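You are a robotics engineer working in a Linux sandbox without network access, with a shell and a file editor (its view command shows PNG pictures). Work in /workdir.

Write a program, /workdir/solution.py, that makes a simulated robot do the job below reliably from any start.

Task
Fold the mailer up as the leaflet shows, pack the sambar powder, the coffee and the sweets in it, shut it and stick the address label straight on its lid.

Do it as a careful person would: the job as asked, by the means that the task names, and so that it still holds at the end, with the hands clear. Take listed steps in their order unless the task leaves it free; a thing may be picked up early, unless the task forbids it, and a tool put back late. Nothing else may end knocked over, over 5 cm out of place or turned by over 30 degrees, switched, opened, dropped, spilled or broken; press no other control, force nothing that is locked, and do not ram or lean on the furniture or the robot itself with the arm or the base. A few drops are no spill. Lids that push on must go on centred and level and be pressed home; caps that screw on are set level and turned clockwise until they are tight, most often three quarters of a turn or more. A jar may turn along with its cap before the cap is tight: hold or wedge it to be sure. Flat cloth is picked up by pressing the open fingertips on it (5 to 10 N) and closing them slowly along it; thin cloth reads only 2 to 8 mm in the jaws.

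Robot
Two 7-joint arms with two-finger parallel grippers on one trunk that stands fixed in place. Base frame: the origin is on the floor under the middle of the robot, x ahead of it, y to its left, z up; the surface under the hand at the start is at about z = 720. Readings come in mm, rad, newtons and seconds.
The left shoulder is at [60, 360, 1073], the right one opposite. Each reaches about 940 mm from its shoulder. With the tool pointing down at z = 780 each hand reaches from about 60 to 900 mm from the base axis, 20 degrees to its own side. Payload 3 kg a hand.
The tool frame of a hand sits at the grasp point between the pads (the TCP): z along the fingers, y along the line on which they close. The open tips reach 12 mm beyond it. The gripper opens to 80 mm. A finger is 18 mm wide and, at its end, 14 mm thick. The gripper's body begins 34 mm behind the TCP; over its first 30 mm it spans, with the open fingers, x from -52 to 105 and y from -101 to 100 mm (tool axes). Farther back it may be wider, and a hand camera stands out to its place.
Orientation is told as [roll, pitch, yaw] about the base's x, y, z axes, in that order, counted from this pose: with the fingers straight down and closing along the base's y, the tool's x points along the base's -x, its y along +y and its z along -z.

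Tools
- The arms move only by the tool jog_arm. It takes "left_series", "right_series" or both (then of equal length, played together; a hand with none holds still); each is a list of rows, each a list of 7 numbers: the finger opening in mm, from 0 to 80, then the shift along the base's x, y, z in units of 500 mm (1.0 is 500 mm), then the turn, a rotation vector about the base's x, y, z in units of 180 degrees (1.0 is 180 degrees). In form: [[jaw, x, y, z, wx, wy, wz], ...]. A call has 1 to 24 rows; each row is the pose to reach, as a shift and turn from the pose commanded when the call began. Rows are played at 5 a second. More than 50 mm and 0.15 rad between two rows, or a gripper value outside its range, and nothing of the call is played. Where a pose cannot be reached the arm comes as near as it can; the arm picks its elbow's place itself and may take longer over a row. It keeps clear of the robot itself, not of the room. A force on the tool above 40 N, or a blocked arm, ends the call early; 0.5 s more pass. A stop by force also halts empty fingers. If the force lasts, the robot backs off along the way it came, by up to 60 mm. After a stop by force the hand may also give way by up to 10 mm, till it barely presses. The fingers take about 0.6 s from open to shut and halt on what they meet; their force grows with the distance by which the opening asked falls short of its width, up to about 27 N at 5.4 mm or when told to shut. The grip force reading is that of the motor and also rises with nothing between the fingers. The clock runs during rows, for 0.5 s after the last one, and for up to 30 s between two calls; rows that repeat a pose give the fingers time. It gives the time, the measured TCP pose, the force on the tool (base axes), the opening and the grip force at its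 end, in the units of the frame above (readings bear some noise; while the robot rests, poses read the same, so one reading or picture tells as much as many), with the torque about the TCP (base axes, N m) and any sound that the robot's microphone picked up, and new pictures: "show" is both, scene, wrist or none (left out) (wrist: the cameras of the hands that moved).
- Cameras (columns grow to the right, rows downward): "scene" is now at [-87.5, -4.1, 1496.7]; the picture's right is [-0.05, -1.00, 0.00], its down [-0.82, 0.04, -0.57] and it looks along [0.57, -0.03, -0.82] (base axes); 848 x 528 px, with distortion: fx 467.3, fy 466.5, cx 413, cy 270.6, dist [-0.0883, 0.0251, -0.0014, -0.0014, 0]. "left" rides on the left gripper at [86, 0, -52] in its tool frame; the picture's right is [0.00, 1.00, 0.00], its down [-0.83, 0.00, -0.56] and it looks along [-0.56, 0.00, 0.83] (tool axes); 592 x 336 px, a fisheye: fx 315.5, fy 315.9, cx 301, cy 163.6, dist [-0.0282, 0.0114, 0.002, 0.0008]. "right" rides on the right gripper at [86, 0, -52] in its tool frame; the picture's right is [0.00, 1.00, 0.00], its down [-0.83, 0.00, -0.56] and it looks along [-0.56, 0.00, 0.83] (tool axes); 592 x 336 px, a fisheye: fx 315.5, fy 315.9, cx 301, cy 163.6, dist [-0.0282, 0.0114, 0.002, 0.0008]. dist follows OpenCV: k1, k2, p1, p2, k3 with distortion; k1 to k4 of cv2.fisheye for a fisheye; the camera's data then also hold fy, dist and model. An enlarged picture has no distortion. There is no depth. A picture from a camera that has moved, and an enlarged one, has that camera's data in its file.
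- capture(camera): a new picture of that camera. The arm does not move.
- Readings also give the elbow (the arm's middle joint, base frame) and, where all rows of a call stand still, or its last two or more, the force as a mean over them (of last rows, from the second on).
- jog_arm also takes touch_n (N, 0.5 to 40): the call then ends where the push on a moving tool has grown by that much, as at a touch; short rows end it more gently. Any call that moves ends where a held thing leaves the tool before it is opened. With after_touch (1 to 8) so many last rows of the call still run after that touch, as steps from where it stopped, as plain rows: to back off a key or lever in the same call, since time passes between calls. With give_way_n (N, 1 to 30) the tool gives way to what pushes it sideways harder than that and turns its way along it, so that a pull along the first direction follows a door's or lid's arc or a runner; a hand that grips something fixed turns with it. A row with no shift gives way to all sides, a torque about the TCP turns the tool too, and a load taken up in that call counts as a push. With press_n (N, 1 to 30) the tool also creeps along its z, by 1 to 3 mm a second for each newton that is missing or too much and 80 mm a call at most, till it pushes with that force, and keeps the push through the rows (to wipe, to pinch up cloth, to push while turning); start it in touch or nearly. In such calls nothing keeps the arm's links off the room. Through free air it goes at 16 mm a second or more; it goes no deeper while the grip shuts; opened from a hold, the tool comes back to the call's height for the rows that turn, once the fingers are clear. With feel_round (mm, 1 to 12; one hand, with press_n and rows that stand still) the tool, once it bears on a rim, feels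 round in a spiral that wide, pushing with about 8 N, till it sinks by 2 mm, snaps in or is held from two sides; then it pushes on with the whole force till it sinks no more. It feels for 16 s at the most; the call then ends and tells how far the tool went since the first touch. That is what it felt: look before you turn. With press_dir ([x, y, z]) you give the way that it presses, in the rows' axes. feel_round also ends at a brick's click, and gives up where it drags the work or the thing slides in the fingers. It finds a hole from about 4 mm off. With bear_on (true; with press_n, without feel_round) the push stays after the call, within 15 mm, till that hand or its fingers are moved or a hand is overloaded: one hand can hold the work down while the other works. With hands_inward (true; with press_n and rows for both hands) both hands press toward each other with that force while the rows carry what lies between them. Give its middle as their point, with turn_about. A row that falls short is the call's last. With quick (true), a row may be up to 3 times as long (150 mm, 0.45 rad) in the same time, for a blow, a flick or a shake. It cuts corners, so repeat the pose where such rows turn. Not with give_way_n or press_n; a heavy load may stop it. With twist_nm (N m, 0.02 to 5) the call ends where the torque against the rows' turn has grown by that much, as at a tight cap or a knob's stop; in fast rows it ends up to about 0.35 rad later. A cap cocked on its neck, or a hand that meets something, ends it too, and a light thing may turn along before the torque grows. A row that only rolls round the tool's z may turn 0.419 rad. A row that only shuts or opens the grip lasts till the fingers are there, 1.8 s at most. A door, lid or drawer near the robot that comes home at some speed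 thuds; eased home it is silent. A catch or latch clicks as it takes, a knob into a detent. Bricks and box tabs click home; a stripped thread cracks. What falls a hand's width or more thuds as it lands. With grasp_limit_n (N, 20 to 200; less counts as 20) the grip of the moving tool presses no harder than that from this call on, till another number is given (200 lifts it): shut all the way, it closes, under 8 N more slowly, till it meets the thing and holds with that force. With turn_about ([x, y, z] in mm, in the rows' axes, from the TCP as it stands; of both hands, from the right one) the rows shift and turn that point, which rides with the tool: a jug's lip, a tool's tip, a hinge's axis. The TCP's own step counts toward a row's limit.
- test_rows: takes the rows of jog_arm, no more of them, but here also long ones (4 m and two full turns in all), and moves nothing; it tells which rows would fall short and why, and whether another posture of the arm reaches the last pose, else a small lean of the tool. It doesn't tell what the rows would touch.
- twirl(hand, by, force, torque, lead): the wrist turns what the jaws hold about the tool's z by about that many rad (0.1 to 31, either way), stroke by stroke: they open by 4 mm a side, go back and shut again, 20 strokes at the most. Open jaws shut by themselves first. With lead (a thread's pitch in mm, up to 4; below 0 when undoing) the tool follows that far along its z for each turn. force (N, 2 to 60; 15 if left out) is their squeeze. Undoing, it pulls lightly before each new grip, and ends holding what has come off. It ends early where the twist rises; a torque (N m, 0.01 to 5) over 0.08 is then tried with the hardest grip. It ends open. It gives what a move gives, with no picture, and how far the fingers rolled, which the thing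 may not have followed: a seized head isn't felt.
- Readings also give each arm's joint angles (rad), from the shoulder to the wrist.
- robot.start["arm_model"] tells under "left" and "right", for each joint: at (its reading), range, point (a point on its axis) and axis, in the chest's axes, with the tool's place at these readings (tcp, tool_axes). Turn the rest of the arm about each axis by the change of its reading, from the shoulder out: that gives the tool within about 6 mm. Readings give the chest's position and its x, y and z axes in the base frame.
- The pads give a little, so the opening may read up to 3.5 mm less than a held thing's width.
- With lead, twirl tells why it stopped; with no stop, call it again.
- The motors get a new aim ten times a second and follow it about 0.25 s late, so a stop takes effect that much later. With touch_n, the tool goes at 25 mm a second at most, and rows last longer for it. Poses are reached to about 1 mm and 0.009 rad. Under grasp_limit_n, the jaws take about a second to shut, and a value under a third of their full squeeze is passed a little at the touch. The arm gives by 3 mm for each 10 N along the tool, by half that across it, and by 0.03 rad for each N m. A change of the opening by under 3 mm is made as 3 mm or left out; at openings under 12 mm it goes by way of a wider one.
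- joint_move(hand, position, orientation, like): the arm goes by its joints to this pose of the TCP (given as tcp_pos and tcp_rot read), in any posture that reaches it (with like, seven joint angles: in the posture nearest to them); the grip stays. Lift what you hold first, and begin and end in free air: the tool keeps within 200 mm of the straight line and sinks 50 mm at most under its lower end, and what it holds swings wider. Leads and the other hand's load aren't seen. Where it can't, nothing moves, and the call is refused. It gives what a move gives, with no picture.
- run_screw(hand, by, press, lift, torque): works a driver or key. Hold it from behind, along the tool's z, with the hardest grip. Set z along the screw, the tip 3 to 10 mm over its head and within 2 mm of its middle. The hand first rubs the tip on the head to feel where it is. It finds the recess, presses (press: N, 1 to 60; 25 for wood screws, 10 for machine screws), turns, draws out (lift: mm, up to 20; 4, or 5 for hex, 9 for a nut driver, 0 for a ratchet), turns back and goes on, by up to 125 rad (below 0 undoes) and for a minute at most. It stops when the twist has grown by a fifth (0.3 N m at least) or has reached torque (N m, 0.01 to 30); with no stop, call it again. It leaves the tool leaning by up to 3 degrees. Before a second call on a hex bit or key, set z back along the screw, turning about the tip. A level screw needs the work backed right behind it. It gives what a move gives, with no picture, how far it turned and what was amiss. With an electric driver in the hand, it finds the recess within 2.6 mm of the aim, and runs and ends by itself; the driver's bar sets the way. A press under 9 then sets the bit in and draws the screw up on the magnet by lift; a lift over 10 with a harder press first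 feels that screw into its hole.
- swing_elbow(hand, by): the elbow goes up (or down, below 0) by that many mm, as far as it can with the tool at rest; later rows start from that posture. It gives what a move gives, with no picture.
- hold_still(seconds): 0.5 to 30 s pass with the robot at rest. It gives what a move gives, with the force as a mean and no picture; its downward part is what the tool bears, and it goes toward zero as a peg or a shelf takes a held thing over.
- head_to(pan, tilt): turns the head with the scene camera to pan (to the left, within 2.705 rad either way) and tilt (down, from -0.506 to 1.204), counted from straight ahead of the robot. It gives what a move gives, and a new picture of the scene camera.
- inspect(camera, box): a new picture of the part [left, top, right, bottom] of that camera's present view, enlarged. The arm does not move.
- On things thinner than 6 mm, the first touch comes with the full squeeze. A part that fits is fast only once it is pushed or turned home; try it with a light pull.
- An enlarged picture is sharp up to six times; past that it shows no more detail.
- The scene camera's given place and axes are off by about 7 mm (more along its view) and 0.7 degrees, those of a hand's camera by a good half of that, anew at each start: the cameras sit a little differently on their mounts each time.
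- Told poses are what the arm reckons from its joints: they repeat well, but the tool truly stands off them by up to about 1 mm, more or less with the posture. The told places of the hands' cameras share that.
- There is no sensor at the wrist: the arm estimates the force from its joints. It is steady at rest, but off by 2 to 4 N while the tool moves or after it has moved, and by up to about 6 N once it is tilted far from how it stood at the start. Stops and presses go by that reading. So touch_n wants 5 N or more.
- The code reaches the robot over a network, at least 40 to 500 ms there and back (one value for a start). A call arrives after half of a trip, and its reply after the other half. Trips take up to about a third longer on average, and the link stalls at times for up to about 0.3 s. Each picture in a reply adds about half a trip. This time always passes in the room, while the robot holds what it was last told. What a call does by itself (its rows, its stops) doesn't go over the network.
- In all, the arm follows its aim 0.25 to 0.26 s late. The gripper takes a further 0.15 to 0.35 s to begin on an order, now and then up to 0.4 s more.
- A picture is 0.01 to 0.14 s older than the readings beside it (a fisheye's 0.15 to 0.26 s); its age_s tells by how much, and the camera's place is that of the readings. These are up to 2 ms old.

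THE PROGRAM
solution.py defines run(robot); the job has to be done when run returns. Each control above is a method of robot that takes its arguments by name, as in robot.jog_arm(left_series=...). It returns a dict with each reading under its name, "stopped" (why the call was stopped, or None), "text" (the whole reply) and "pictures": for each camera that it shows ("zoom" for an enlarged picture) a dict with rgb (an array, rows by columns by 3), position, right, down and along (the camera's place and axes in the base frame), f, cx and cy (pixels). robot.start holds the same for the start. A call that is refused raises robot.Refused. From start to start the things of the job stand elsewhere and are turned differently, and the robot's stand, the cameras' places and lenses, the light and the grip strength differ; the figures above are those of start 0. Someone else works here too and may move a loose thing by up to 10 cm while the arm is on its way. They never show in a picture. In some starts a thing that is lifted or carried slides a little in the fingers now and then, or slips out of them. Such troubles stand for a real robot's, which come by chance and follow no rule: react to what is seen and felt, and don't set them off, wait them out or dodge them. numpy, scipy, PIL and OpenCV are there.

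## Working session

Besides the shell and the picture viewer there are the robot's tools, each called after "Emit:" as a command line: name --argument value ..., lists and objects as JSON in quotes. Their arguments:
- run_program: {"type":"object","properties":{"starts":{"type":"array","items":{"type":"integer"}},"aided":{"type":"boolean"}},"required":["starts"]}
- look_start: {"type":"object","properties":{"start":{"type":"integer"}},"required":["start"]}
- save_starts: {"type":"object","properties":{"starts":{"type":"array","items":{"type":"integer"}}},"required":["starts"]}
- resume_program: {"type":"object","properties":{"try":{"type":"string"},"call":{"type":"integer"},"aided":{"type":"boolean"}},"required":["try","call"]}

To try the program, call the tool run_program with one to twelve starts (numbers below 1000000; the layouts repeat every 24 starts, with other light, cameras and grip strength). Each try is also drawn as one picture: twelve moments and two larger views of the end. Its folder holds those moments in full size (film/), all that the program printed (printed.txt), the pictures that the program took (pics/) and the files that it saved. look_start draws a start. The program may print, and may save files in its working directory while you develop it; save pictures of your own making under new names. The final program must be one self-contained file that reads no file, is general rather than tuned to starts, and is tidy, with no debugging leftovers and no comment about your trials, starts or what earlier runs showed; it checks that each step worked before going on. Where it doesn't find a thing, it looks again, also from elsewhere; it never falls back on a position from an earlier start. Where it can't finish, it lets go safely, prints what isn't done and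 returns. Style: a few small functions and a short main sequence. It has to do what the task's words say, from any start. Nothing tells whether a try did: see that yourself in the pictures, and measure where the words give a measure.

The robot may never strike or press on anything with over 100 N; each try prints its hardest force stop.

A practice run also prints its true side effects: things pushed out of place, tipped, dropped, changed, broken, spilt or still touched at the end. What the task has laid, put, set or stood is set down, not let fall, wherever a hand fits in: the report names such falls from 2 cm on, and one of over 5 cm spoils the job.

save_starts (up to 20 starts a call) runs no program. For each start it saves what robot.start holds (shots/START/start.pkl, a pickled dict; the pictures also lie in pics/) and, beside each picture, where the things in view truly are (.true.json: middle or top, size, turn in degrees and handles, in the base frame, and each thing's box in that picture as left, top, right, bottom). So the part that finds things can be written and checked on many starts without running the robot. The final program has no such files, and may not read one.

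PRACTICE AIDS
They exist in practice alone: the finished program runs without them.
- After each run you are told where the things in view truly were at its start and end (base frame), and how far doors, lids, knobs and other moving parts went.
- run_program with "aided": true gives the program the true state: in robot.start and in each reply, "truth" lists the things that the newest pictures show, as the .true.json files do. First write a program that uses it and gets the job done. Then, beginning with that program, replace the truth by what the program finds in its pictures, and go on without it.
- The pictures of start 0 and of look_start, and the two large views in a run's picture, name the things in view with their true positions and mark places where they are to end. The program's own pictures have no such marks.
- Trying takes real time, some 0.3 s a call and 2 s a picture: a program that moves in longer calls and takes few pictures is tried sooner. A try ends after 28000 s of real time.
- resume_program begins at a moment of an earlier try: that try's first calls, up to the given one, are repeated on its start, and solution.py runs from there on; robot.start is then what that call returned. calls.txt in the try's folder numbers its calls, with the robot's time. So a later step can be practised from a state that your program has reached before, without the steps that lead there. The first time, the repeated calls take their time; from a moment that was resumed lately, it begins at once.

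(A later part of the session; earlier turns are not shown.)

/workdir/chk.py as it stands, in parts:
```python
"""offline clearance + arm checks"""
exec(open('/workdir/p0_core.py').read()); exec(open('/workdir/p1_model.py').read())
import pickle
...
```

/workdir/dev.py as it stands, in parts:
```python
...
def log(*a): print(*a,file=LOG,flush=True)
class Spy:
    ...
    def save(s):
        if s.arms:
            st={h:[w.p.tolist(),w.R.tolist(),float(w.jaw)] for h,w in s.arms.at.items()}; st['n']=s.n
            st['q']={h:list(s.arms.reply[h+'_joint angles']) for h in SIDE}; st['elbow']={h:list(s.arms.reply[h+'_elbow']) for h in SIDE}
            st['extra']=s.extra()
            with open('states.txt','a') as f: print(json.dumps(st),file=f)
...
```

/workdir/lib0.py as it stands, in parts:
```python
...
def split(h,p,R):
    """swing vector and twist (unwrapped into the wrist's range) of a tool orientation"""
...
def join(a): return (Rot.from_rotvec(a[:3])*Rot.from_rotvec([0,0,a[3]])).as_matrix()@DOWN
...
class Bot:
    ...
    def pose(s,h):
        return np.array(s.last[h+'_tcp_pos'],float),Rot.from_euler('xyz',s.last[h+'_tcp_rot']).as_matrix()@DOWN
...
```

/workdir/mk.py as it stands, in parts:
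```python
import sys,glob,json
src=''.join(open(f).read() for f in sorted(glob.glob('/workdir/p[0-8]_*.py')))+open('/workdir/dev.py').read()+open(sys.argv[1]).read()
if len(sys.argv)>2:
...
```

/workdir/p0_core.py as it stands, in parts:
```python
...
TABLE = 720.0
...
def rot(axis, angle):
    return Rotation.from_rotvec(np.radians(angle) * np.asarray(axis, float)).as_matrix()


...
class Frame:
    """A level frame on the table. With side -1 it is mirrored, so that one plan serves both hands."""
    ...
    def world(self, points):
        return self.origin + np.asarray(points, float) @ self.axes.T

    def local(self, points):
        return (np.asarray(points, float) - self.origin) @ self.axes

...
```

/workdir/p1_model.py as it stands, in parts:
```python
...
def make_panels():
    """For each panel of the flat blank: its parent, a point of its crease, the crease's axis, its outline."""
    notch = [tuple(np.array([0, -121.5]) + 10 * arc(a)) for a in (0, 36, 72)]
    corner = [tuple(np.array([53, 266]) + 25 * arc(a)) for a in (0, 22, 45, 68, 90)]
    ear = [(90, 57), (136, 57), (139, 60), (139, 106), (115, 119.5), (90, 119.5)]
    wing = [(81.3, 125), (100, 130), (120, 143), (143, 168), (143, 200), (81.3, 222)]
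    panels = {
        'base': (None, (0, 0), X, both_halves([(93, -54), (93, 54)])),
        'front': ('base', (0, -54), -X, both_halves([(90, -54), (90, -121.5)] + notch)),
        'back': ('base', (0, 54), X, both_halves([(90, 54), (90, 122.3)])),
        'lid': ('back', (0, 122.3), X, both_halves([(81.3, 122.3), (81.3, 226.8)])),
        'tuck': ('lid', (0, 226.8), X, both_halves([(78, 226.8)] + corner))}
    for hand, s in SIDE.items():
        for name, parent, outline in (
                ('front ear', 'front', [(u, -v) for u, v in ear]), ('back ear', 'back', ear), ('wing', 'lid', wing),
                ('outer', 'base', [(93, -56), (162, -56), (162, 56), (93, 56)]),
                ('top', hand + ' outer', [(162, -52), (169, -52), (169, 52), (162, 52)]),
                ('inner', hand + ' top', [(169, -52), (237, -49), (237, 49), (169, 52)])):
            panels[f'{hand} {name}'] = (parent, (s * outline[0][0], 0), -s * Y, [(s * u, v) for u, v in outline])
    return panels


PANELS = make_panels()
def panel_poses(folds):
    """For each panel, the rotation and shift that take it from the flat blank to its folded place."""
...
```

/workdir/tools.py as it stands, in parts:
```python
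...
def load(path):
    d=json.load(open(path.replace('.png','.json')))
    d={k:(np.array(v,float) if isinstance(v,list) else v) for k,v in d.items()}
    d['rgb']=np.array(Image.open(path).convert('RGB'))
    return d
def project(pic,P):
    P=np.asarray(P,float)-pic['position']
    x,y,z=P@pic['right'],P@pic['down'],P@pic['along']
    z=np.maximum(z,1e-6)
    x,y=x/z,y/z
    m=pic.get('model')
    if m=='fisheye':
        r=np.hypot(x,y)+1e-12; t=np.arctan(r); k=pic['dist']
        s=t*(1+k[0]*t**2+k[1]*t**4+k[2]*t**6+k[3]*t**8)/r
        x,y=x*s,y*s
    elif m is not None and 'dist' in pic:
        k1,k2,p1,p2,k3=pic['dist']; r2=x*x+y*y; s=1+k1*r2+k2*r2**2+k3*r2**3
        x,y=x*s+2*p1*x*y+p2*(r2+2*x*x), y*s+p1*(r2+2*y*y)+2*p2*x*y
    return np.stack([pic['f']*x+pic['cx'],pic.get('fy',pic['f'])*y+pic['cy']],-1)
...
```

View /workdir/v/a.png

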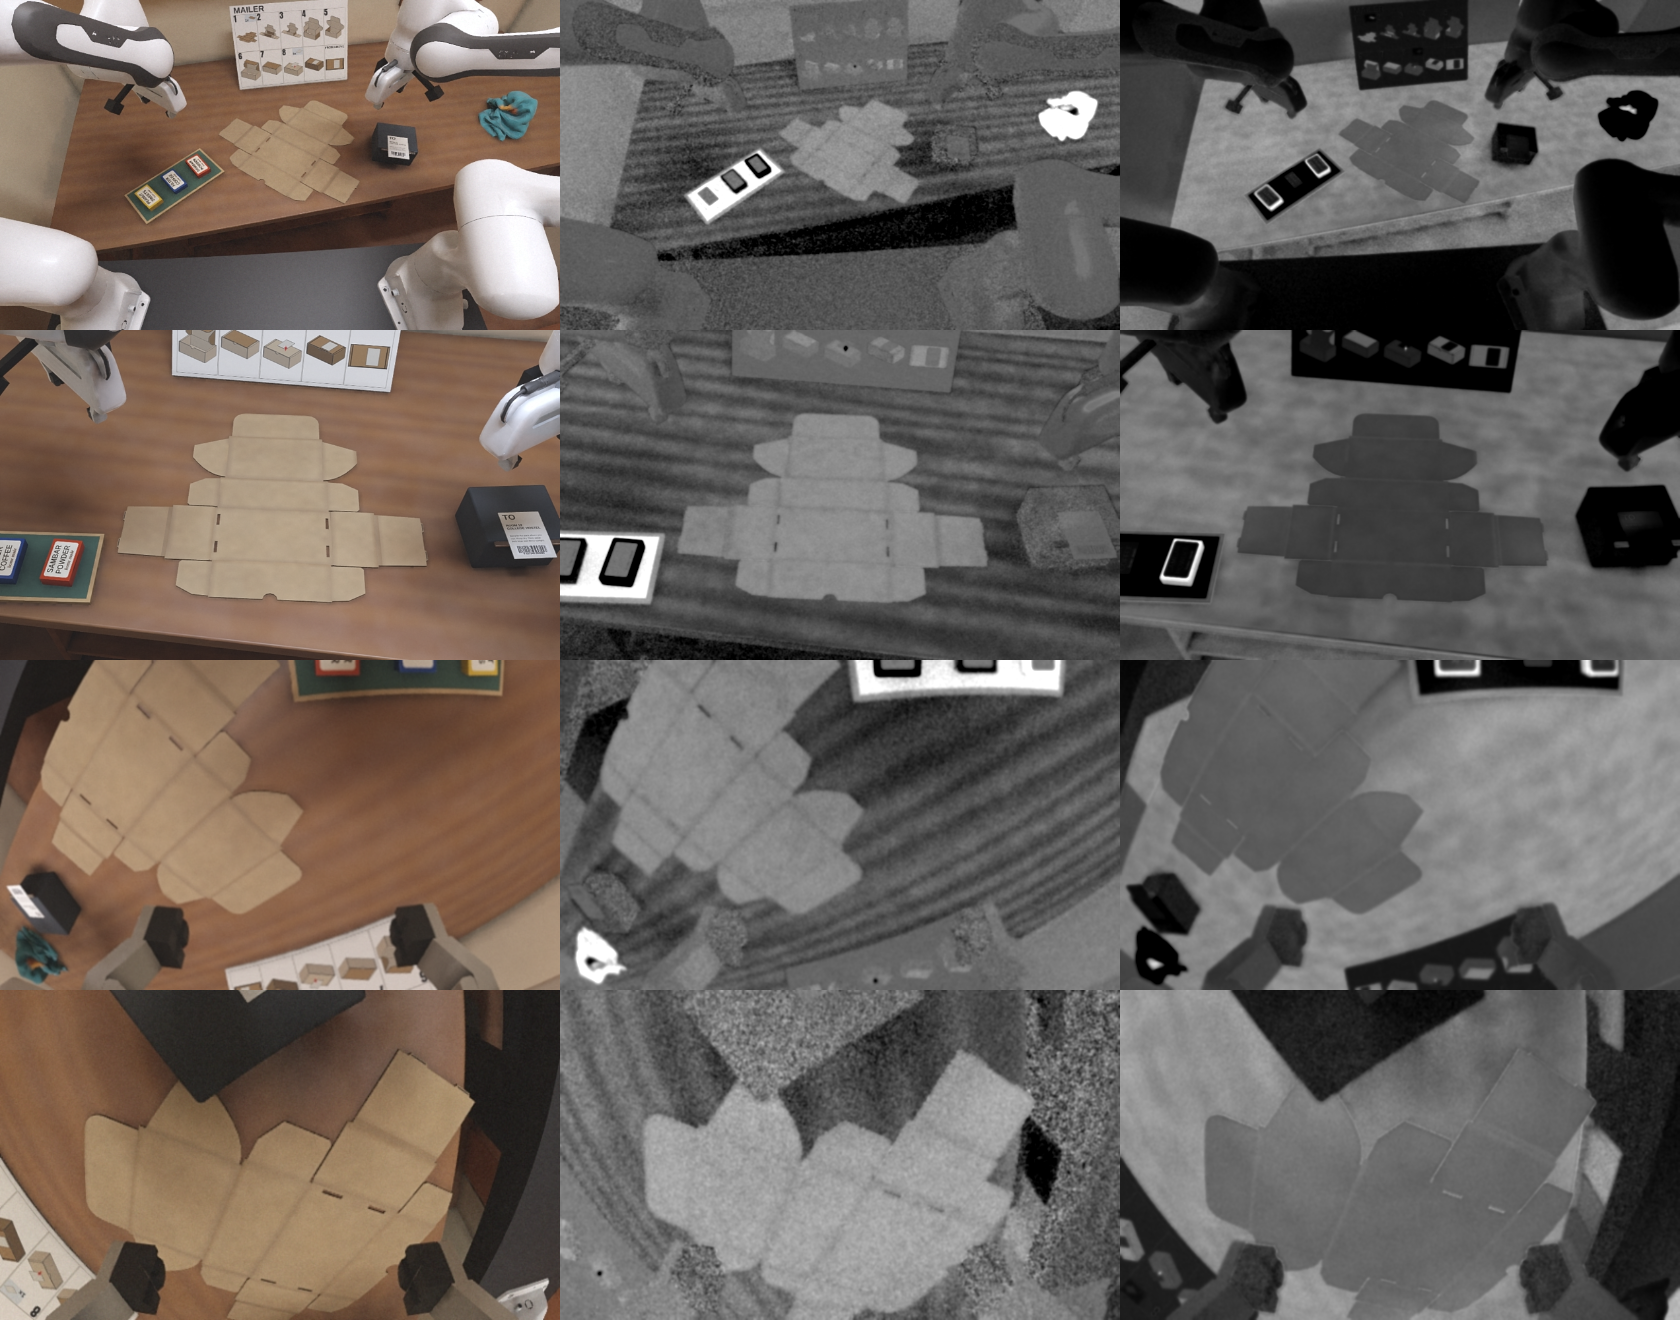

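```bash
cd /workdir && cat > p2_vision.py <<'E'


# ---------------------------------------------------------------- seeing

class Camera:
    """What is learnt about a camera: how it sits on its mount, and the colour that it sees in the table."""

    def __init__(self, doubt):
        self.doubt, self.error, self.wood = np.repeat(doubt, 3), np.zeros(6), None


class View:
    """A picture as hue, warmth and brightness, each counted from the table's."""

    def __init__(self, camera, picture):
        self.camera, self.picture = camera, picture
        r, g, b = np.log(cv2.GaussianBlur(picture['rgb'].astype(np.float32), (0, 0), 0.8) + 4).transpose(2, 0, 1)
        self.colours = np.dstack([2 * g - r - b, r - b, g])
        if camera.wood is None:
            seen = self.from_above(self.colours, Frame(540, 0, -90), 0, (500, 220), 5, np.nan).reshape(-1, 3)
            warm = np.median(seen[seen[:, 1] > np.nanmedian(seen[:, 1])], axis=0)
            camera.wood = np.median(seen[(np.abs(seen - warm) < (0.07, 0.2, 1)).all(1)], axis=0)
        self.colours -= camera.wood
        hue, warmth = self.colours[..., 0], self.colours[..., 1]
        self.card = np.clip((hue - 0.06) / 0.04, -1, 1) * (hue < 0.26) * (np.abs(warmth + 0.05) < 0.3)

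    def project(self, points):
        picture, error = self.picture, self.camera.error
        axes = np.array([picture['right'], picture['down'], picture['along']])
        q = ((points - picture['position']) @ axes.T - error[:3]) @ rot(error[3:], 1)
        flat = q[..., :2] / np.maximum(q[..., 2:], 1)
        if 'dist' in picture:
            r = np.linalg.norm(flat, axis=-1, keepdims=True) + 1e-9
            bent = np.arctan(r) if picture['model'] == 'fisheye' else r
            flat = flat * bent / r * (1 + picture['dist'][0] * bent ** 2 + picture['dist'][1] * bent ** 4)
        return flat * (picture['f'], picture.get('fy', picture['f'])) + (picture['cx'], picture['cy'])

    def from_above(self, image, F, z, half, step, beyond=0.0):
        """The image laid out on a level plane round a frame's origin: columns go along u, rows along v."""
        u, v = np.meshgrid(*(np.arange(-h, h + step / 2, step) for h in half))
        return sample(image, self.project(F.world(np.dstack([u, v, np.full_like(u, z)]))), beyond)

    def silhouette(self, outlines):
        return filled(self.card.shape, [self.project(outline) for outline in outlines])


def sample(image, pixels, beyond=0.0):
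    return cv2.remap(image, np.clip(pixels, -9, 9999).astype(np.float32), None, cv2.INTER_LINEAR, borderValue=(beyond,) * 3)


def filled(shape, polygons):
    mask = np.zeros(shape, np.float32)
    for polygon in polygons:
        cv2.fillPoly(mask, [np.int32(np.clip(polygon, -9999, 9999) * 16)], 1, shift=4)
    return mask


def outlines(M, folds):
    poses = panel_poses(folds)
    return [M.world(np.insert(np.array(panel[3], float), 2, 1.5, 1) @ poses[name][0].T + poses[name][1])
            for name, panel in PANELS.items()]


def rim_points():
    """Points along the rims of all panels in the flat blank: the panel's number, the point, the way outward."""
    rows = []
    for number, panel in enumerate(PANELS.values()):
        outline = np.array(panel[3], float)
        sense = np.sign(cv2.contourArea(outline.astype(np.float32), True))
        for a, b in zip(outline, np.roll(outline, -1, 0)):
            length = np.linalg.norm(b - a)
            out = sense * np.array([b[1] - a[1], a[0] - b[0]]) / length
            rows += [(number, *(a + (b - a) * s / length), 1.5, *out, 0) for s in np.arange(4, length - 3, 5)]
    rows = np.array(rows)
    return rows[:, 0].astype(int), rows[:, 1:4], rows[:, 4:]


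RIM_PANEL, RIM, RIM_OUT = rim_points()


def placed(M, poses, numbers, points):
    R, t = (np.array(part) for part in zip(*(poses[name] for name in PANELS)))
    return M.world(np.einsum('nij,nj->ni', R[numbers], points) + t[numbers])


FACE = 0


def edges_seen(view, M, folds, reach):
    """Where the card meets the table in a picture, near the outline that is expected."""
    poses = panel_poses(folds)
    middle, upper, outer, ahead = (placed(M, poses, RIM_PANEL, RIM + d) for d in (0, Z, RIM_OUT, np.cross(Z, RIM_OUT)))
    pixel = view.project(middle)
    normal = (view.project(ahead) - pixel) @ [[0, 1], [-1, 0]]
    normal *= np.sign(np.sum(normal * (view.project(outer) - pixel), 1, keepdims=True)) / (np.linalg.norm(normal, axis=1, keepdims=True) + 1e-9)
    if FACE:
        face = np.sign(np.sum(normal * (view.project(upper) - pixel), 1))
    else:
        face = np.sign(np.sum((upper - middle) * (view.picture['position'] - middle), 1))
    points = RIM + 1.5 * face[:, None] * Z
    pixel = view.project(placed(M, poses, RIM_PANEL, points))
    offsets = np.arange(-reach - 5, reach + 5.1, 0.5)
    lines = pixel[:, None] + offsets[:, None] * normal[:, None]
    free = sample(view.silhouette(outlines(M, folds)), lines)[:, (offsets > 2) & (offsets < 6)].max(1) < 0.5
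    card = ndimage.uniform_filter1d(sample(view.card, lines), 6, axis=1)
    step = np.minimum(card[:, 2:-18], -card[:, 18:-2])
    slope = np.abs(np.gradient(sample(view.colours, lines)[..., 2], axis=1))[:, 10:-10]
    best = np.argmax(step * (slope + 0.01), 1)
    good = free & (step[np.arange(len(best)), best] > 0.4)
    found = pixel + offsets[10 + best, None] * normal
    return RIM_PANEL[good], points[good], found[good], normal[good]


def fit_mailer(views, M, folds, loose=(), cameras=(), reaches=(14, 8, 4, 3)):
    """Fits the mailer's pose and its loose folds, and the mounts of the given cameras, to the edges in the views."""
    expected = np.array([folds[name] for name in loose])

    def state(x):
        for camera, error in zip(cameras, x[3 + len(loose):].reshape(-1, 6)):
            camera.error = error
        return Frame(*x[:3]), {**folds, **dict(zip(loose, x[3:]))}

    def misfit(x):
        F, angles = state(x)
        poses = panel_poses(angles)
        return np.concatenate([np.sum((view.project(placed(F, poses, numbers, points)) - found) * normal, 1)
                               for view, (numbers, points, found, normal) in zip(views, edges)])

    def doubts(x):
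        return np.concatenate([(x[3:3 + len(loose)] - expected) / 4] + [2 * c.error / c.doubt for c in cameras])

    x = np.concatenate([M.pose, expected] + [camera.error for camera in cameras])
    for reach in reaches:
        edges = [edges_seen(view, *state(x), reach) for view in views]
        for scale in (reach, reach / 3):
            weights = 1 / np.hypot(1, misfit(x) / scale)
            x = optimize.least_squares(lambda y: np.r_[weights * misfit(y), doubts(y)], x, method='lm', max_nfev=2 * len(x) + 2).x
    return *state(x), misfit(x), edges


def search_mailer(view, M, folds, half, turns):
    """The pose, within half of the given one, at which the mailer's silhouette covers most card and least table."""
    step, size, eye = 4.0, 100, view.picture['position']
    level = Frame(*M.pose[:2], 0)
    card = view.from_above(view.card, level, 0, np.add(half, size * step), step)
    found = []
    for yaw in M.pose[2] + np.asarray(turns):
        shadows = [eye + (p - eye) * (TABLE - eye[2]) / (p - eye)[:, 2:] for p in outlines(Frame(*M.pose[:2], yaw), folds)]
        shape = filled((2 * size + 1,) * 2, [level.local(p)[:, :2] / step + size for p in shadows])
        _, score, _, place = cv2.minMaxLoc(cv2.matchTemplate(card, shape, cv2.TM_CCORR))
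        found.append((score, score / shape.sum(), *(M.pose[:2] + step * np.array(place) - half), yaw))
    return Frame(*max(found)[2:]), max(found)[1]
E
cat > vis.py <<'E'
import glob,json,time
from tools import load
from PIL import Image
for f in sorted(glob.glob('/workdir/p[0-8]_*.py')): exec(open(f).read())
def cams(): return {'scene':Camera((7,0.7)),'left':Camera((4,0.4)),'right':Camera((4,0.4))}
def view(C,p): return View(C[p.split('_')[-1][:-4].replace('zoom','scene')],load(p))
def draw(v,M,folds,e=None,s=1.0):
    im=cv2.resize(v.picture['rgb'],None,fx=s,fy=s,interpolation=cv2.INTER_CUBIC)
    for o in outlines(M,folds): cv2.polylines(im,[np.int32(np.clip((v.project(o)+.5)*s-.5,-5000,5000)*16)],True,(0,255,255),1,cv2.LINE_AA,4)
    if e is not None:
        for p in e[2]: cv2.circle(im,tuple(np.int32(((p+.5)*s-.5)*16)),20,(255,0,255),-1,cv2.LINE_AA,4)
    return im
def show(ims,c=3,w=600,h=350,out='v/a.png'):
    ims=[cv2.resize(i,(w,h),interpolation=cv2.INTER_AREA) for i in ims]; ims+=[np.zeros_like(ims[0])]*(-len(ims)%c)
    Image.fromarray(np.vstack([np.hstack(ims[i:i+c]) for i in range(0,len(ims),c)])).save(out)
np.set_printoptions(precision=2,suppress=True,linewidth=200)
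E
cat > q2.py <<'E'
from vis import *
import vis
for face in(0,1):
  vis.FACE=face
  for n,tr in((0,(494,-84,-129)),(2,(481,63,-83)),(3,(375,193,-89.6)),(9,(430,29,-124))):
    C=cams(); V=[view(C,p) for p in sorted(glob.glob(f'runs/068_start{n}/pics/*.png'))[3:]]
    t=time.time(); M,sc=search_mailer(V[0],Frame(470,0,-90),{},(200,400),range(-180,180,4)); t1=time.time()
    M0=M; V=V[1:]
    M,*_=fit_mailer(V,M,{},reaches=(25,14))
    M,f,r,E=fit_mailer(V,M,{},cameras=list(C.values()))
    print(n,M0.pose-tr,round(sc,2),'fit',M.pose-tr,len(r),f'mad {np.median(np.abs(r)):.2f} mean {np.mean(r):.2f} t {t1-t:.1f} {time.time()-t1:.1f}',*[c.error.round(1) for c in C.values()])
    if n==9 and not face: show([draw(v,M,{},e) for v,e in zip(V,E)])
E
python3 q2.py 2>&1| tail -12
```

```text
0 [ 8. 12. -1.] 0.9 fit [-0.39  0.99 -0.27] 1882 mad 0.49 mean 0.00 t 0.5 1.2 [ 7.1  0.1  2.5 -0.2  0.1  0.6] [-0.4  0.5 -2.2 -0.  -0.   0.1] [ 1.5 -1.5  2.8  0.2 -0.6  0.1]
2 [13.  9.  1.] 0.9 fit [-0.1   0.13 -0.47] 1992 mad 0.50 mean 0.06 t 0.4 1.2 [ 0.3  0.8 -7.  -0.4  0.4  0.1] [ 2.7  3.2  0.6 -0.5  0.  -0.1] [-0.8  0.3  3.   0.2 -0.1  0.4]
3 [-17.    7.   -0.4] 0.91 fit [-0.57  0.35 -0.03] 1777 mad 0.50 mean -0.01 t 0.4 1.2 [-3.1 -4.2 19.3  0.7  0.6 -0.4] [-1.  -0.  -3.8  0.2 -0.2  0.3] [-1.4 -0.8  2.7  0.5 -0.4  0.2]
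9 [-4. 11. -2.] 0.91 fit [ 0.04  0.   -0.12] 1872 mad 0.49 mean -0.05 t 0.4 1.2 [ 1.7 -1.9  3.6  0.1  0.5 -0.2] [-1.5  1.2  3.  -0.  -0.3 -0.2] [ 2.2  1.7 12.7 -0.2 -0.   0.1]
0 [ 8. 12. -1.] 0.9 fit [-0.21  0.95 -0.25] 1860 mad 0.50 mean 0.27 t 0.4 1.1 [ 5.2  2.4  0.8 -0.1  0.2  0.6] [-0.2 -0.5 -2.6 -0.  -0.   0.1] [ 1.1 -2.8  2.8  0.1 -0.6  0.1]
2 [13.  9.  1.] 0.9 fit [ 0.16  0.11 -0.5 ] 1977 mad 0.51 mean 0.28 t 0.4 1.2 [-0.6  5.1 -8.2 -0.2  0.5  0.1] [ 3.1  1.9  0.5 -0.6  0.  -0.2] [-0.6 -1.   2.8  0.1 -0.2  0.5]
3 [-17.    7.   -0.4] 0.91 fit [-0.27  0.45 -0.02] 1769 mad 0.50 mean 0.28 t 0.4 1.2 [-4.  -2.2 18.3  0.8  0.6 -0.4] [-0.7 -1.5 -3.8  0.  -0.2  0.1] [-1.4 -1.8  2.7  0.4 -0.4  0.2]
9 [-4. 11. -2.] 0.91 fit [ 0.05  0.04 -0.1 ] 1872 mad 0.50 mean 0.21 t 0.4 1.2 [ 0.1 -0.7  2.2  0.2  0.6 -0.2] [-1.3  0.   2.8 -0.1 -0.3 -0.3] [ 1.8  0.2 12.8 -0.3  0.   0.1]
```

View /workdir/v/a.png

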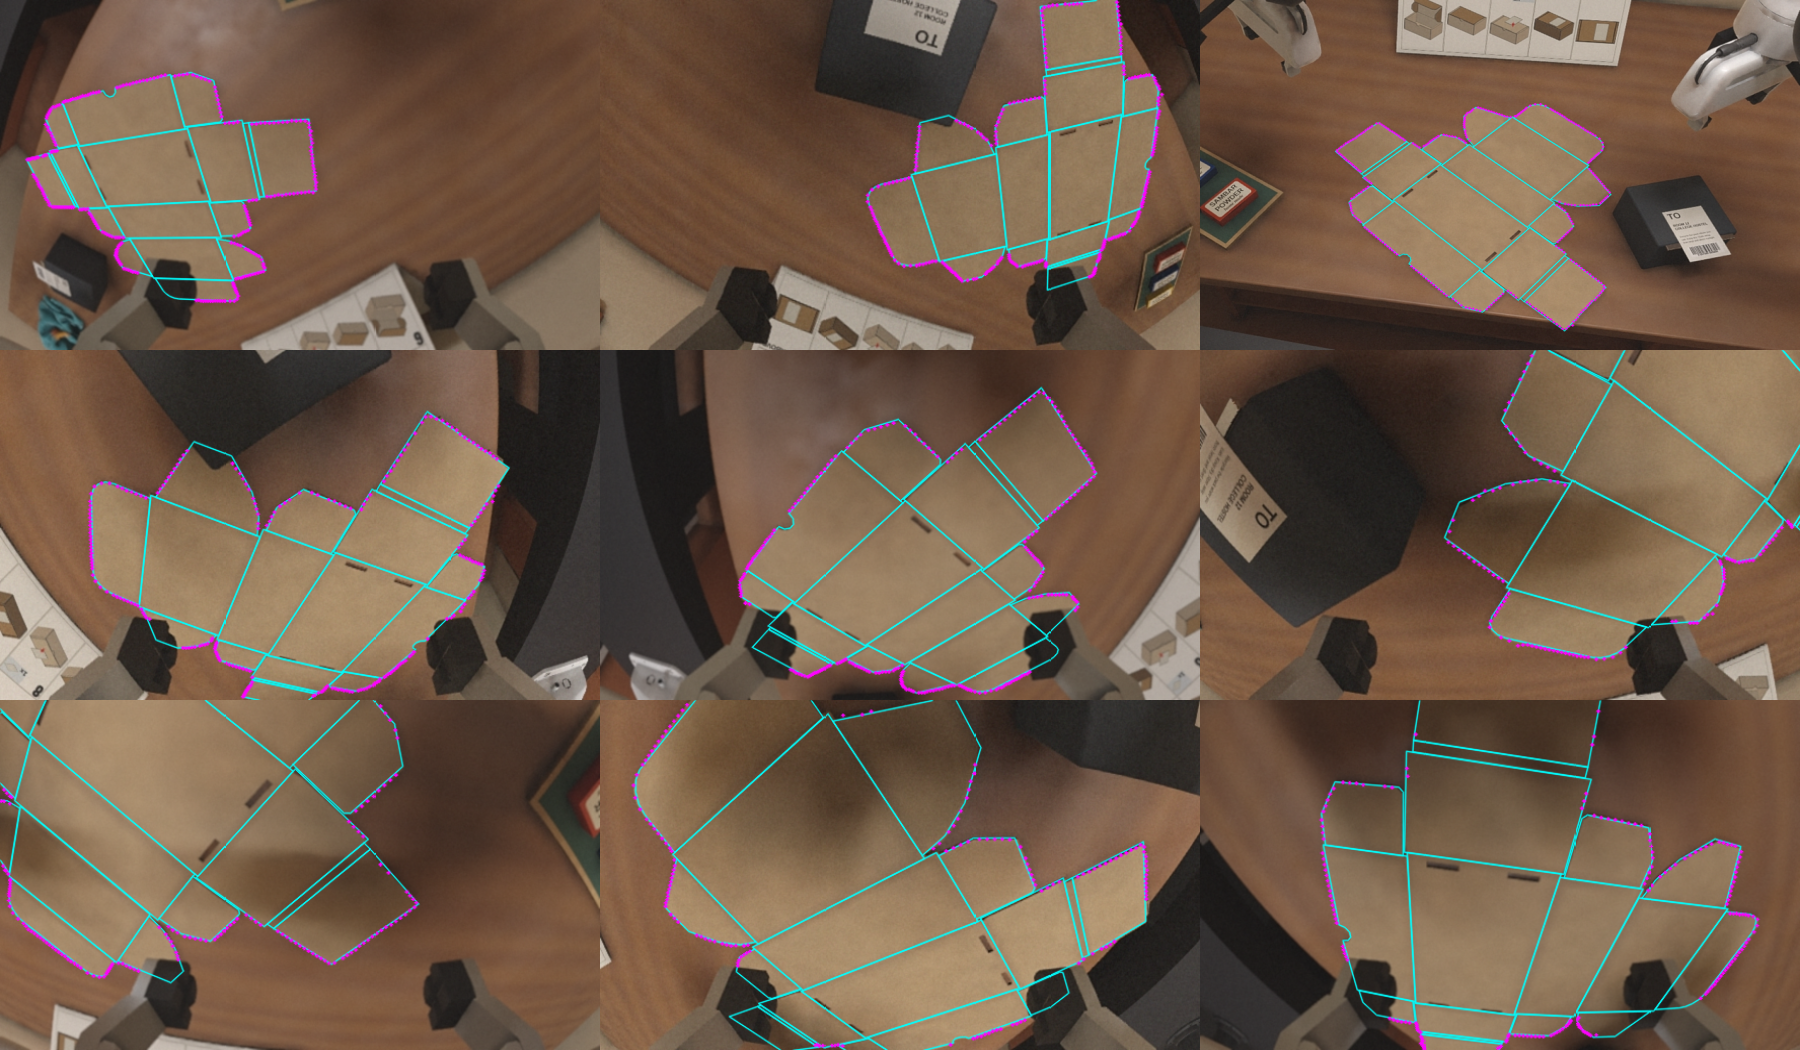

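```bash
cd /workdir && cat > q3.py <<'E'
from vis import *
import vis
acc={}; O=[];W=[]
for n,tr in((0,(494,-84,-129)),(2,(481,63,-83)),(3,(375,193,-89.6)),(9,(430,29,-124))):
    C=cams(); V=[view(C,p) for p in sorted(glob.glob(f'runs/068_start{n}/pics/*.png'))[3:]][1:]
    M,f,r,E=fit_mailer(V,Frame(*tr),{},cameras=list(C.values()))
    for v,(nu,pt,fo,no) in zip(V,E):
        idx=[np.argmin(np.linalg.norm(RIM[:,:2]-p[:2],axis=1)+100*(RIM_PANEL!=k)) for k,p in zip(nu,pt)]
        a=v.project(M.world(pt)); b=v.project(M.world(pt+RIM_OUT[idx])); sc=np.sum((b-a)*no,1)
        for i,d,s in zip(idx,np.sum((fo-a)*no,1)/sc,sc):
            if s>0.7: acc.setdefault(i,[]).append(d)
        if v.camera is not C['scene']:
            F=Frame(*M.world((0,85,0))[:2],M.pose[2]); im=v.from_above(v.picture['rgb'].astype(np.float32),F,3,(250,215),1/3)
            u,w=np.meshgrid(np.arange(-250,250.1,1/3),np.arange(-215,215.1,1/3)); d=np.linalg.norm(F.world(np.dstack([u,w,0*u]))-v.picture['position'],axis=2)
            wt=(im.min(2)>20)*(v.from_above(np.abs(v.colours[...,1]+.05),F,3,(250,215),1/3)<.3)/d**4; O.append(im*wt[...,None]); W.append(wt)
names=list(PANELS)
for k,nm in enumerate(names):
    o=[f'({RIM[i,0]:.0f},{RIM[i,1]:.0f}){np.median(acc[i]):+.1f}' for i in sorted(acc) if RIM_PANEL[i]==k and len(acc[i])>4 and RIM[i,0]>0]
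    if o: print(nm,' '.join(o[::2]))
im=np.uint8(np.clip(sum(O)/(sum(W)[...,None]+1e-20)*1.5-40,0,255))
for p in PANELS.values(): cv2.polylines(im,[np.int32((np.array(p[3])+(250,130))*3*16)],True,(0,255,255),1,cv2.LINE_AA,4)
Image.fromarray(im[::-1,700:]).save('v/a.png')
E
python3 q3.py 2>&1| tail -12
```

```text
front (86,-122)+1.1 (76,-122)+1.2 (66,-122)+1.3 (56,-122)+1.2 (46,-122)+1.2 (36,-122)+1.1 (26,-122)+1.0 (16,-122)+1.2
tuck (78,231)-0.0 (78,241)-0.5 (78,251)-0.5 (78,261)-0.5 (74,279)+0.9 (58,290)+0.6 (44,291)-0.0 (29,291)-0.0 (14,291)-0.0 (4,291)-0.0
right front ear (139,-64)+1.1 (139,-74)+1.1 (139,-84)+1.0 (139,-94)+1.0 (136,-108)-0.5 (127,-113)-0.5 (118,-118)-0.5 (106,-120)+0.5 (96,-120)+0.9
right back ear (139,64)+1.0 (139,74)+0.9 (139,84)+1.1 (139,94)+1.0 (136,108)+0.0 (127,113)+0.0 (118,118)+0.0 (106,120)+0.6 (96,120)+1.3
right wing (90,127)+0.3 (103,132)+0.5 (112,138)+0.7 (123,146)-0.0 (129,153)-0.0 (136,161)-1.0 (143,172)-1.0 (143,182)-1.1 (143,192)-1.1 (135,203)-0.0 (125,206)+0.0 (116,210)+0.0 (106,213)+0.0 (97,216)+0.0 (87,220)+0.0
right outer (142,-56)-0.6 (152,-56)-0.7 (158,56)-0.4 (148,56)+0.0
right inner (173,-52)-1.0 (183,-51)-0.9 (193,-51)-1.2 (203,-51)-0.9 (213,-50)-0.9 (223,-50)-0.7 (233,-49)-1.0 (237,-40)-0.8 (237,-30)+0.0 (237,-20)+0.4 (237,-10)-0.9 (237,0)-1.1 (237,10)-1.0 (237,20)-0.0 (237,30)-0.0 (237,40)-0.8 (233,49)-0.4 (223,50)-0.5 (213,50)-0.6 (203,50)-0.4 (193,51)-0.5 (183,51)-0.5 (173,52)-0.6
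```

View /workdir/v/a.png

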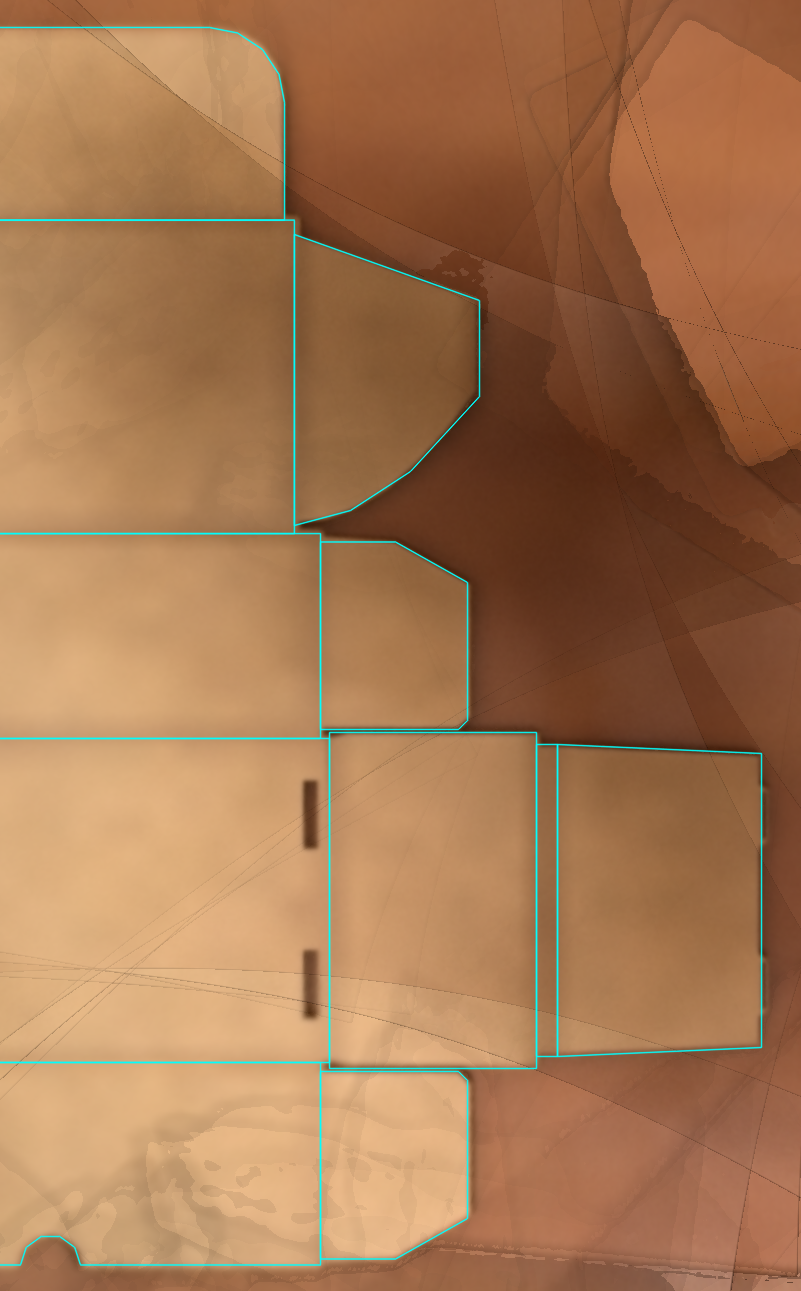

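```bash
cd /workdir && python3 - <<'E'
s=open('p1_model.py').read()
s=s.replace("[0, -121.5]","[0, -122.5]").replace("(90, -121.5)","(90, -122.5)")
s=s.replace("[(90, 57), (136, 57), (139, 60), (139, 106), (115, 119.5), (90, 119.5)]","[(90, 57), (137, 57), (140, 60), (140, 105), (113, 120.5), (90, 120.5)]")
s=s.replace("[(81.3, 125), (100, 130), (120, 143), (143, 168), (143, 200), (81.3, 222)]","[(81.3, 125), (101, 130), (121, 143), (142, 168), (142, 200), (81.3, 222)]")
s=s.replace("[(93, -56), (162, -56), (162, 56), (93, 56)]","[(93, -55.5), (162, -55.5), (162, 55.5), (93, 55.5)]")
s=s.replace("[(162, -52), (169, -52), (169, 52), (162, 52)]","[(162, -51), (169, -51), (169, 51), (162, 51)]")
s=s.replace("[(169, -52), (237, -49), (237, 49), (169, 52)]","[(169, -51), (236.3, -48.3), (236.3, 48.3), (169, 51)]")
open('p1_model.py','w').write(s)
E
python3 q2.py 2>&1| tail -8 | cut -c1-80; for r in 046 047 050 057 058 060 061 063 067; do echo $r $(ls runs/${r}_start5/pics/*.png | xargs -n1 basename | sed 's/.png//' | tr '\n' ' ' | cut -c1-260); done; tail -1 runs/060_start5/truth.txt | cut -c1-1500
```

```text
0 [ 8. 12. -1.] 0.9 fit [-0.32  0.68 -0.19] 1863 mad 0.04 mean 0.00 t 0.4 1.1 [ 
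2 [13.  9.  1.] 0.91 fit [ 0.03  0.2  -0.49] 1965 mad 0.46 mean 0.02 t 0.4 1.2 [
3 [-17.    7.   -0.4] 0.91 fit [-0.44  0.4  -0.02] 1762 mad 0.47 mean -0.04 t 0.
9 [-4. 11. -2.] 0.9 fit [ 0.15 -0.26 -0.04] 1846 mad 0.04 mean -0.05 t 0.4 1.1 [
0 [ 8. 12. -1.] 0.9 fit [-0.23  0.71 -0.21] 1846 mad 0.49 mean 0.24 t 0.4 1.1 [ 
2 [13.  9.  1.] 0.91 fit [ 0.11  0.29 -0.49] 1957 mad 0.49 mean 0.26 t 0.4 1.1 [
3 [-17.    7.   -0.4] 0.91 fit [-0.4   0.49 -0.03] 1744 mad 0.49 mean 0.23 t 0.4
9 [-4. 11. -2.] 0.9 fit [ 0.12 -0.25 -0.06] 1842 mad 0.48 mean 0.19 t 0.4 1.2 [-
046 000_left 000_right 000_scene 002_zoom 003_left 004_right 009_zoom 010_left 011_right 020_zoom 021_left 022_right 031_zoom 032_left 033_right 037_zoom 040_zoom 045_zoom 046_left 047_right 049_zoom 052_zoom 053_left 054_right
047 023_right 024_scene 025_zoom 026_left 027_right 036_zoom 037_left 038_right 043_zoom 046_zoom 048_zoom 053_zoom 054_left 055_right 057_zoom 060_zoom 062_zoom 063_right 069_zoom 070_left 071_right
050 041_right 042_scene 050_zoom 058_zoom 061_zoom 062_left 067_zoom 069_zoom 070_left 073_zoom 074_left 076_zoom 077_left 081_zoom 082_left 083_right 087_zoom 088_left 093_zoom 094_left 096_right 100_zoom 105_zoom 109_zoom 110_left 111_right
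057 162_left 163_scene 165_zoom 166_left 168_zoom 169_left 171_zoom 172_left 174_zoom 175_left 177_zoom 178_left 180_zoom 181_left 184_zoom 185_left
058 186_left 187_scene 191_zoom 192_left 193_right 198_zoom 199_left 200_right 206_zoom 207_left 208_right 213_zoom 214_left 215_right 218_zoom 220_zoom 222_zoom 226_zoom 227_zoom 228_left 229_right 231_zoom 233_zoom 236_zoom 238_zoom 241_zoom 242_left 243_right 2
060 268_right 269_scene 271_scene 278_zoom 279_left 283_zoom 284_left 285_right 291_zoom 292_left 296_zoom 297_left 298_right 303_zoom 304_left 306_zoom 307_left 308_right
061 300_right 301_scene 307_zoom 308_right 310_zoom 311_right 318_zoom 319_left 320_right 326_zoom 327_left 329_zoom 330_left 337_zoom 338_left 339_right
063 342_right 343_scene 347_zoom 348_left 350_zoom 351_left 354_zoom 355_left 356_right 361_zoom 362_left 365_zoom 366_left 367_right 369_zoom 370_left 371_right 373_zoom 374_left 375_right 377_zoom 378_left 379_right 381_zoom 382_left 386_zoom 387_left 388_right
067 390_right 391_scene 392_zoom 393_left 394_right 395_right 399_zoom 400_right 402_zoom 403_right 406_zoom 408_zoom 409_left 412_zoom 413_left 414_right 416_zoom 417_left 418_right 420_zoom 421_left 422_right 428_zoom 429_left
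{"n": 259, "truth": [{"name": "mailer", "centre": [470.0, -88.0, 722.0], "size": [186.0, 108.0, 3.0], "yaw": -89.0, "tilt": 1, "foot_top_z": [720.0, 725.0]}, {"name": "sambar powder", "centre": [471.0, -136.0, 733.0], "size": [76.0, 44.0, 18.0], "yaw": -178.0, "tilt": 1, "foot_top_z": [724.0, 743.0]}, {"name": "mailer inside", "top": [474.0, -88.0, 724.0], "size": [142.0, 81.0], "yaw": -89.0}, {"name": "coffee", "centre": [472.0, -40.0, 732.0], "size": [76.0, 44.0, 18.0], "yaw": -178.0, "tilt": 1, "foot_top_z": [723.0, 742.0]}, {"name": "sweets", "centre": [471.0, -89.0, 733.0], "size": [76.0, 44.0, 18.0], "yaw": -179.0, "tilt": 1, "foot_top_z": [724.0, 742.0]}, {"name": "address label", "centre": [505.0, -467.0, 795.0], "size": [60.0, 85.0, 0.0], "yaw": -46.0, "tilt": 0, "foot_top_z": [794.0, 796.0]}, {"name": "mailer right lid wing", "centre": [502.0, -155.0, 844.0], "handles": [[479.0, -141.0, 853.0]], "moves": "turns", "axis": [0.01, -0.01, -1.0], "pivot": [523.0, -168.0, 843.0], "now": 122.5, "shut_open": [90.0, 0.0]}, {"name": "mailer front wall", "centre": [416.0, -88.0, 757.0], "moves": "turns", "axis": [-0.01, 1.0, -0.01], "pivot": [416.0, -89.0, 722.0], "now": 90.4, "shut_open": [90.0, 0.0]}, {"name": "mailer left inner wall", "centre": [469.0, -1.0, 757.0], "handles": [[469.0, -2.0, 730.0]], "moves": "turns", "axis": [1.0, 0.01, 0.0], "pivot": [469.0, 0.0, 791.0], "now": 89.9, "shut_open": [90.0, 0.0]}, {"name": "mailer left wall top", "centre": [469.0, 3.0, 791.0]
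```

```bash
cd /workdir && cat >> vis.py <<'E'
def pname(n):
    n=n.replace('mailer ','')
    return {'front wall':'front','back wall':'back','tuck flap':'tuck'}.get(n,n.replace('lid wing','wing').replace('wall top','top').replace('side wall','outer').replace(' wall',''))
def groups(run):
    """pictures taken in a row, with their truth"""
    P=[p for p in sorted(glob.glob(run+'/pics/*.png'))]; T=[json.loads(l) for l in open(run+'/truth.txt')]
    P=P[len(P)-len(T):]; G=[]; last=-9
    for p,t in zip(P,T):
        if t['n']!=last+1: G.append(([],{}))
        last=t['n']; G[-1][0].append(p); G[-1][1].update({x['name']:x for x in t['truth']})
    return G
def tfolds(T): return {pname(n):t['now'] for n,t in T.items() if 'now' in t}
def tframe(T,n='mailer'): return Frame(*T[n]['centre'][:2],T[n]['yaw'])
E
cat > q4.py <<'E'
from vis import *
import vis
G=groups('runs/046_start5'); C=cams(); view(C,'runs/046_start5/pics/000_scene.png')
P=G[0][0]+['runs/046_start5/pics/000_left.png','runs/046_start5/pics/000_right.png']
M,*_=fit_mailer([view(C,p) for p in P],tframe(G[0][1]),{},cameras=list(C.values())); print(M.pose-tframe(G[0][1]).pose,*[c.error for c in C.values()]); print(tfolds(G[0][1]).keys())
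ims=[]; f={}
for r in('047','050','058','060','061','063'):
    for P,T in groups(f'runs/{r}_start5'):
        f={**f,**tfolds(T)}
        if len(P)<3 or 'mailer' not in T or T['mailer']['tilt']>1: continue
        V=[view(C,p) for p in P]; M0=tframe(T); loose=[k for k in f if f[k]>5 and 'ear' not in k and 'top' not in k and 'inner' not in k]; o=''
        for vis.FACE in(0,1):
            M,g,res,E=fit_mailer(V,Frame(*M0.pose+(4,-4,2)),f,loose)
            o+=f' | {M.pose-M0.pose} {[len(e[0]) for e in E]} {np.median(np.abs(res)):.2f} '+' '.join(f'{g[k]-f[k]:+.0f}' for k in loose)
        print(P[0][5:8],P[0][-12:-9],o)
        last=[draw(v,M,g,e) for v,e in zip(V,E)]
    if r in('047','058','061','063'): ims+=last
show(ims)
E
python3 q4.py 2>&1| tail -32
```

```text
[ 1.65 -2.97  0.26] [ 0.29 -0.8   5.06  0.09  0.22 -0.21] [ 0.68 -0.08 -4.97  0.27  0.02  0.46] [-0.56  3.61 -2.4  -0.21  0.17 -0.09]
dict_keys(['right inner', 'left inner', 'right top', 'right front ear', 'right outer', 'left top', 'left outer', 'right back ear'])
047 24_  | [ 1.42 -2.22  0.14] [113, 118, 30, 31] 0.48 -2 | [ 1.94 -2.24  0.03] [114, 122, 30, 39] 0.50 -1
047 036  | [ 1.42 -2.27 -0.4 ] [232, 189, 116] 0.48 +0 | [ 1.91 -2.38 -0.41] [228, 189, 117] 0.50 +0
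047 053  | [ 0.72 -2.81 -0.16] [183, 58, 36] 0.50 +0 | [ 1.   -2.99 -0.07] [180, 74, 37] 0.88 -15
047 069  | [ 1.59 -2.68 -0.35] [188, 58, 170] 0.39 -3 | [ 1.32 -2.8  -0.19] [186, 79, 242] 0.80 -1
050 081  | [ 1.43 -2.09 -0.37] [167, 5, 57] 0.43 -9 +1 | [ 1.65 -2.15 -0.32] [167, 9, 77] 0.48 -9 +4
050 093  | [ 1.56 -2.13  0.54] [174, 3, 122] 0.50 -1 -2 | [ 2.01 -1.73  0.46] [171, 6, 124] 0.56 +0 +0
050 109  | [ 1.16 -2.85 -0.18] [187, 4, 166] 0.51 -1 +0 | [ 1.61 -2.75 -0.14] [181, 4, 176] 0.50 -0 -2
058 191  | [ 8.41 -4.66  2.62] [122, 128, 0] 1.64 +2 +3 +0 | [ 8.87 -4.79  2.63] [117, 134, 0] 1.96 +2 +4 +0
058 198  | [ 3.54 -2.    0.66] [116, 152, 7] 1.40 -0 -0 +0 | [ 5.35 -2.59  1.02] [117, 154, 2] 1.37 +1 -7 +0
058 206  | [ 1.33 -2.62  0.11] [94, 78, 14] 1.69 -0 -1 +2 | [ 1.85 -2.59  0.01] [98, 77, 3] 1.52 +0 -0 +6
058 213  | [ 2.46 -2.68  0.74] [133, 115, 14] 1.44 -0 +0 -0 | [ 2.77 -2.7   0.66] [132, 112, 15] 1.56 +0 +0 +0
058 226  | [ 4.27 -3.98  0.92] [125, 125, 62, 0] 0.93 +0 +1 +1 +2 | [ 4.39 -4.01  0.68] [126, 127, 62, 1] 0.78 +1 +2 +1 +2
058 241  | [ 3.12 -1.16  0.01] [103, 48, 4] 1.29 -0 +0 -0 -1 | [ 3.63 -0.22 -0.1 ] [130, 42, 4] 1.01 +1 +0 -0 +0
058 246  | [ 3.17 -2.2  -0.33] [133, 68, 59] 1.07 -0 -6 -1 -1 | [ 3.71 -0.4  -0.62] [184, 63, 63] 1.00 +1 -13 -2 +1
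060 283  | [ 6.56 -1.96 -0.49] [151, 8, 40] 0.92 +1 +1 -2 -1 | [ 6.78 -0.08 -0.83] [209, 8, 40] 1.11 +2 -1 -2 +1
060 296  | [ 6.41 -1.93 -0.58] [150, 9, 33] 0.98 +1 +0 -2 -1 | [ 6.72 -0.06 -0.88] [199, 7, 36] 1.02 +1 -1 -2 +2
060 306  | [ 8.78 -2.29 -0.2 ] [39, 0, 35] 0.87 +2 -0 -1 +4 -0 | [11.24 -2.81 -0.29] [49, 0, 38] 0.80 +3 -4 +1 +4 +0
061 318  | [ 9.41 -2.22  1.26] [129, 30, 11] 1.31 +2 -1 -1 -2 -5 | [ 9.63 -0.62  0.32] [186, 29, 28] 0.95 +3 -3 -2 +0 -3
061 337  | [ 8.79 -2.19 -0.63] [128, 4, 21] 1.04 +2 +0 -2 -1 -5 +0 | [ 8.58 -0.89 -1.55] [163, 3, 36] 1.12 +2 -1 -2 +1 -3 +0
063 354  | [-2.02 -2.58 -0.61] [101, 15, 60] 0.97 -2 +0 -1 -2 -3 -1 -2 | [-6.29 -0.04 -1.33] [172, 15, 92] 0.93 -3 +7 -2 +1 -2 +4 +0
063 365  | [ 5.53 -2.19 -0.52] [81, 15, 0] 0.69 +0 -5 -1 -1 +1 +0 +1 +0 | [ 9.95 -2.45 -0.15] [119, 15, 0] 1.01 +2 -6 -0 -1 +1 -2 +1 +0
063 369  | [-1.08  0.11 -0.54] [45, 21, 36] 0.74 -1 +0 +0 +1 +1 +0 -0 +1 | [-2.05  0.83 -0.24] [97, 20, 42] 0.74 -2 +4 +1 +2 +1 +0 +0 -2
063 373  | [-0.54  0.51 -0.38] [52, 23, 50] 1.59 -2 +0 -2 +1 +5 +0 +0 +2 | [ 0.6   0.56 -0.58] [100, 24, 55] 0.55 +0 +1 -3 +1 +1 +0 +0 -2
063 377  | [-4.93 -0.29 -0.06] [72, 21, 24] 1.60 -6 -0 -3 +1 +2 +0 +0 -0 | [-5.48  0.39 -0.5 ] [106, 18, 22] 0.61 -6 +5 -2 +1 -4 -1 +0 +1
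063 386  | [12.49  0.42 -0.39] [152, 37, 38] 0.99 +7 -8 -4 +1 +10 +0 +0 +0 | [16.29  0.37 -0.44] [194, 71, 35] 0.57 +11 -9 -3 +1 -14 +0 +4 +0
```

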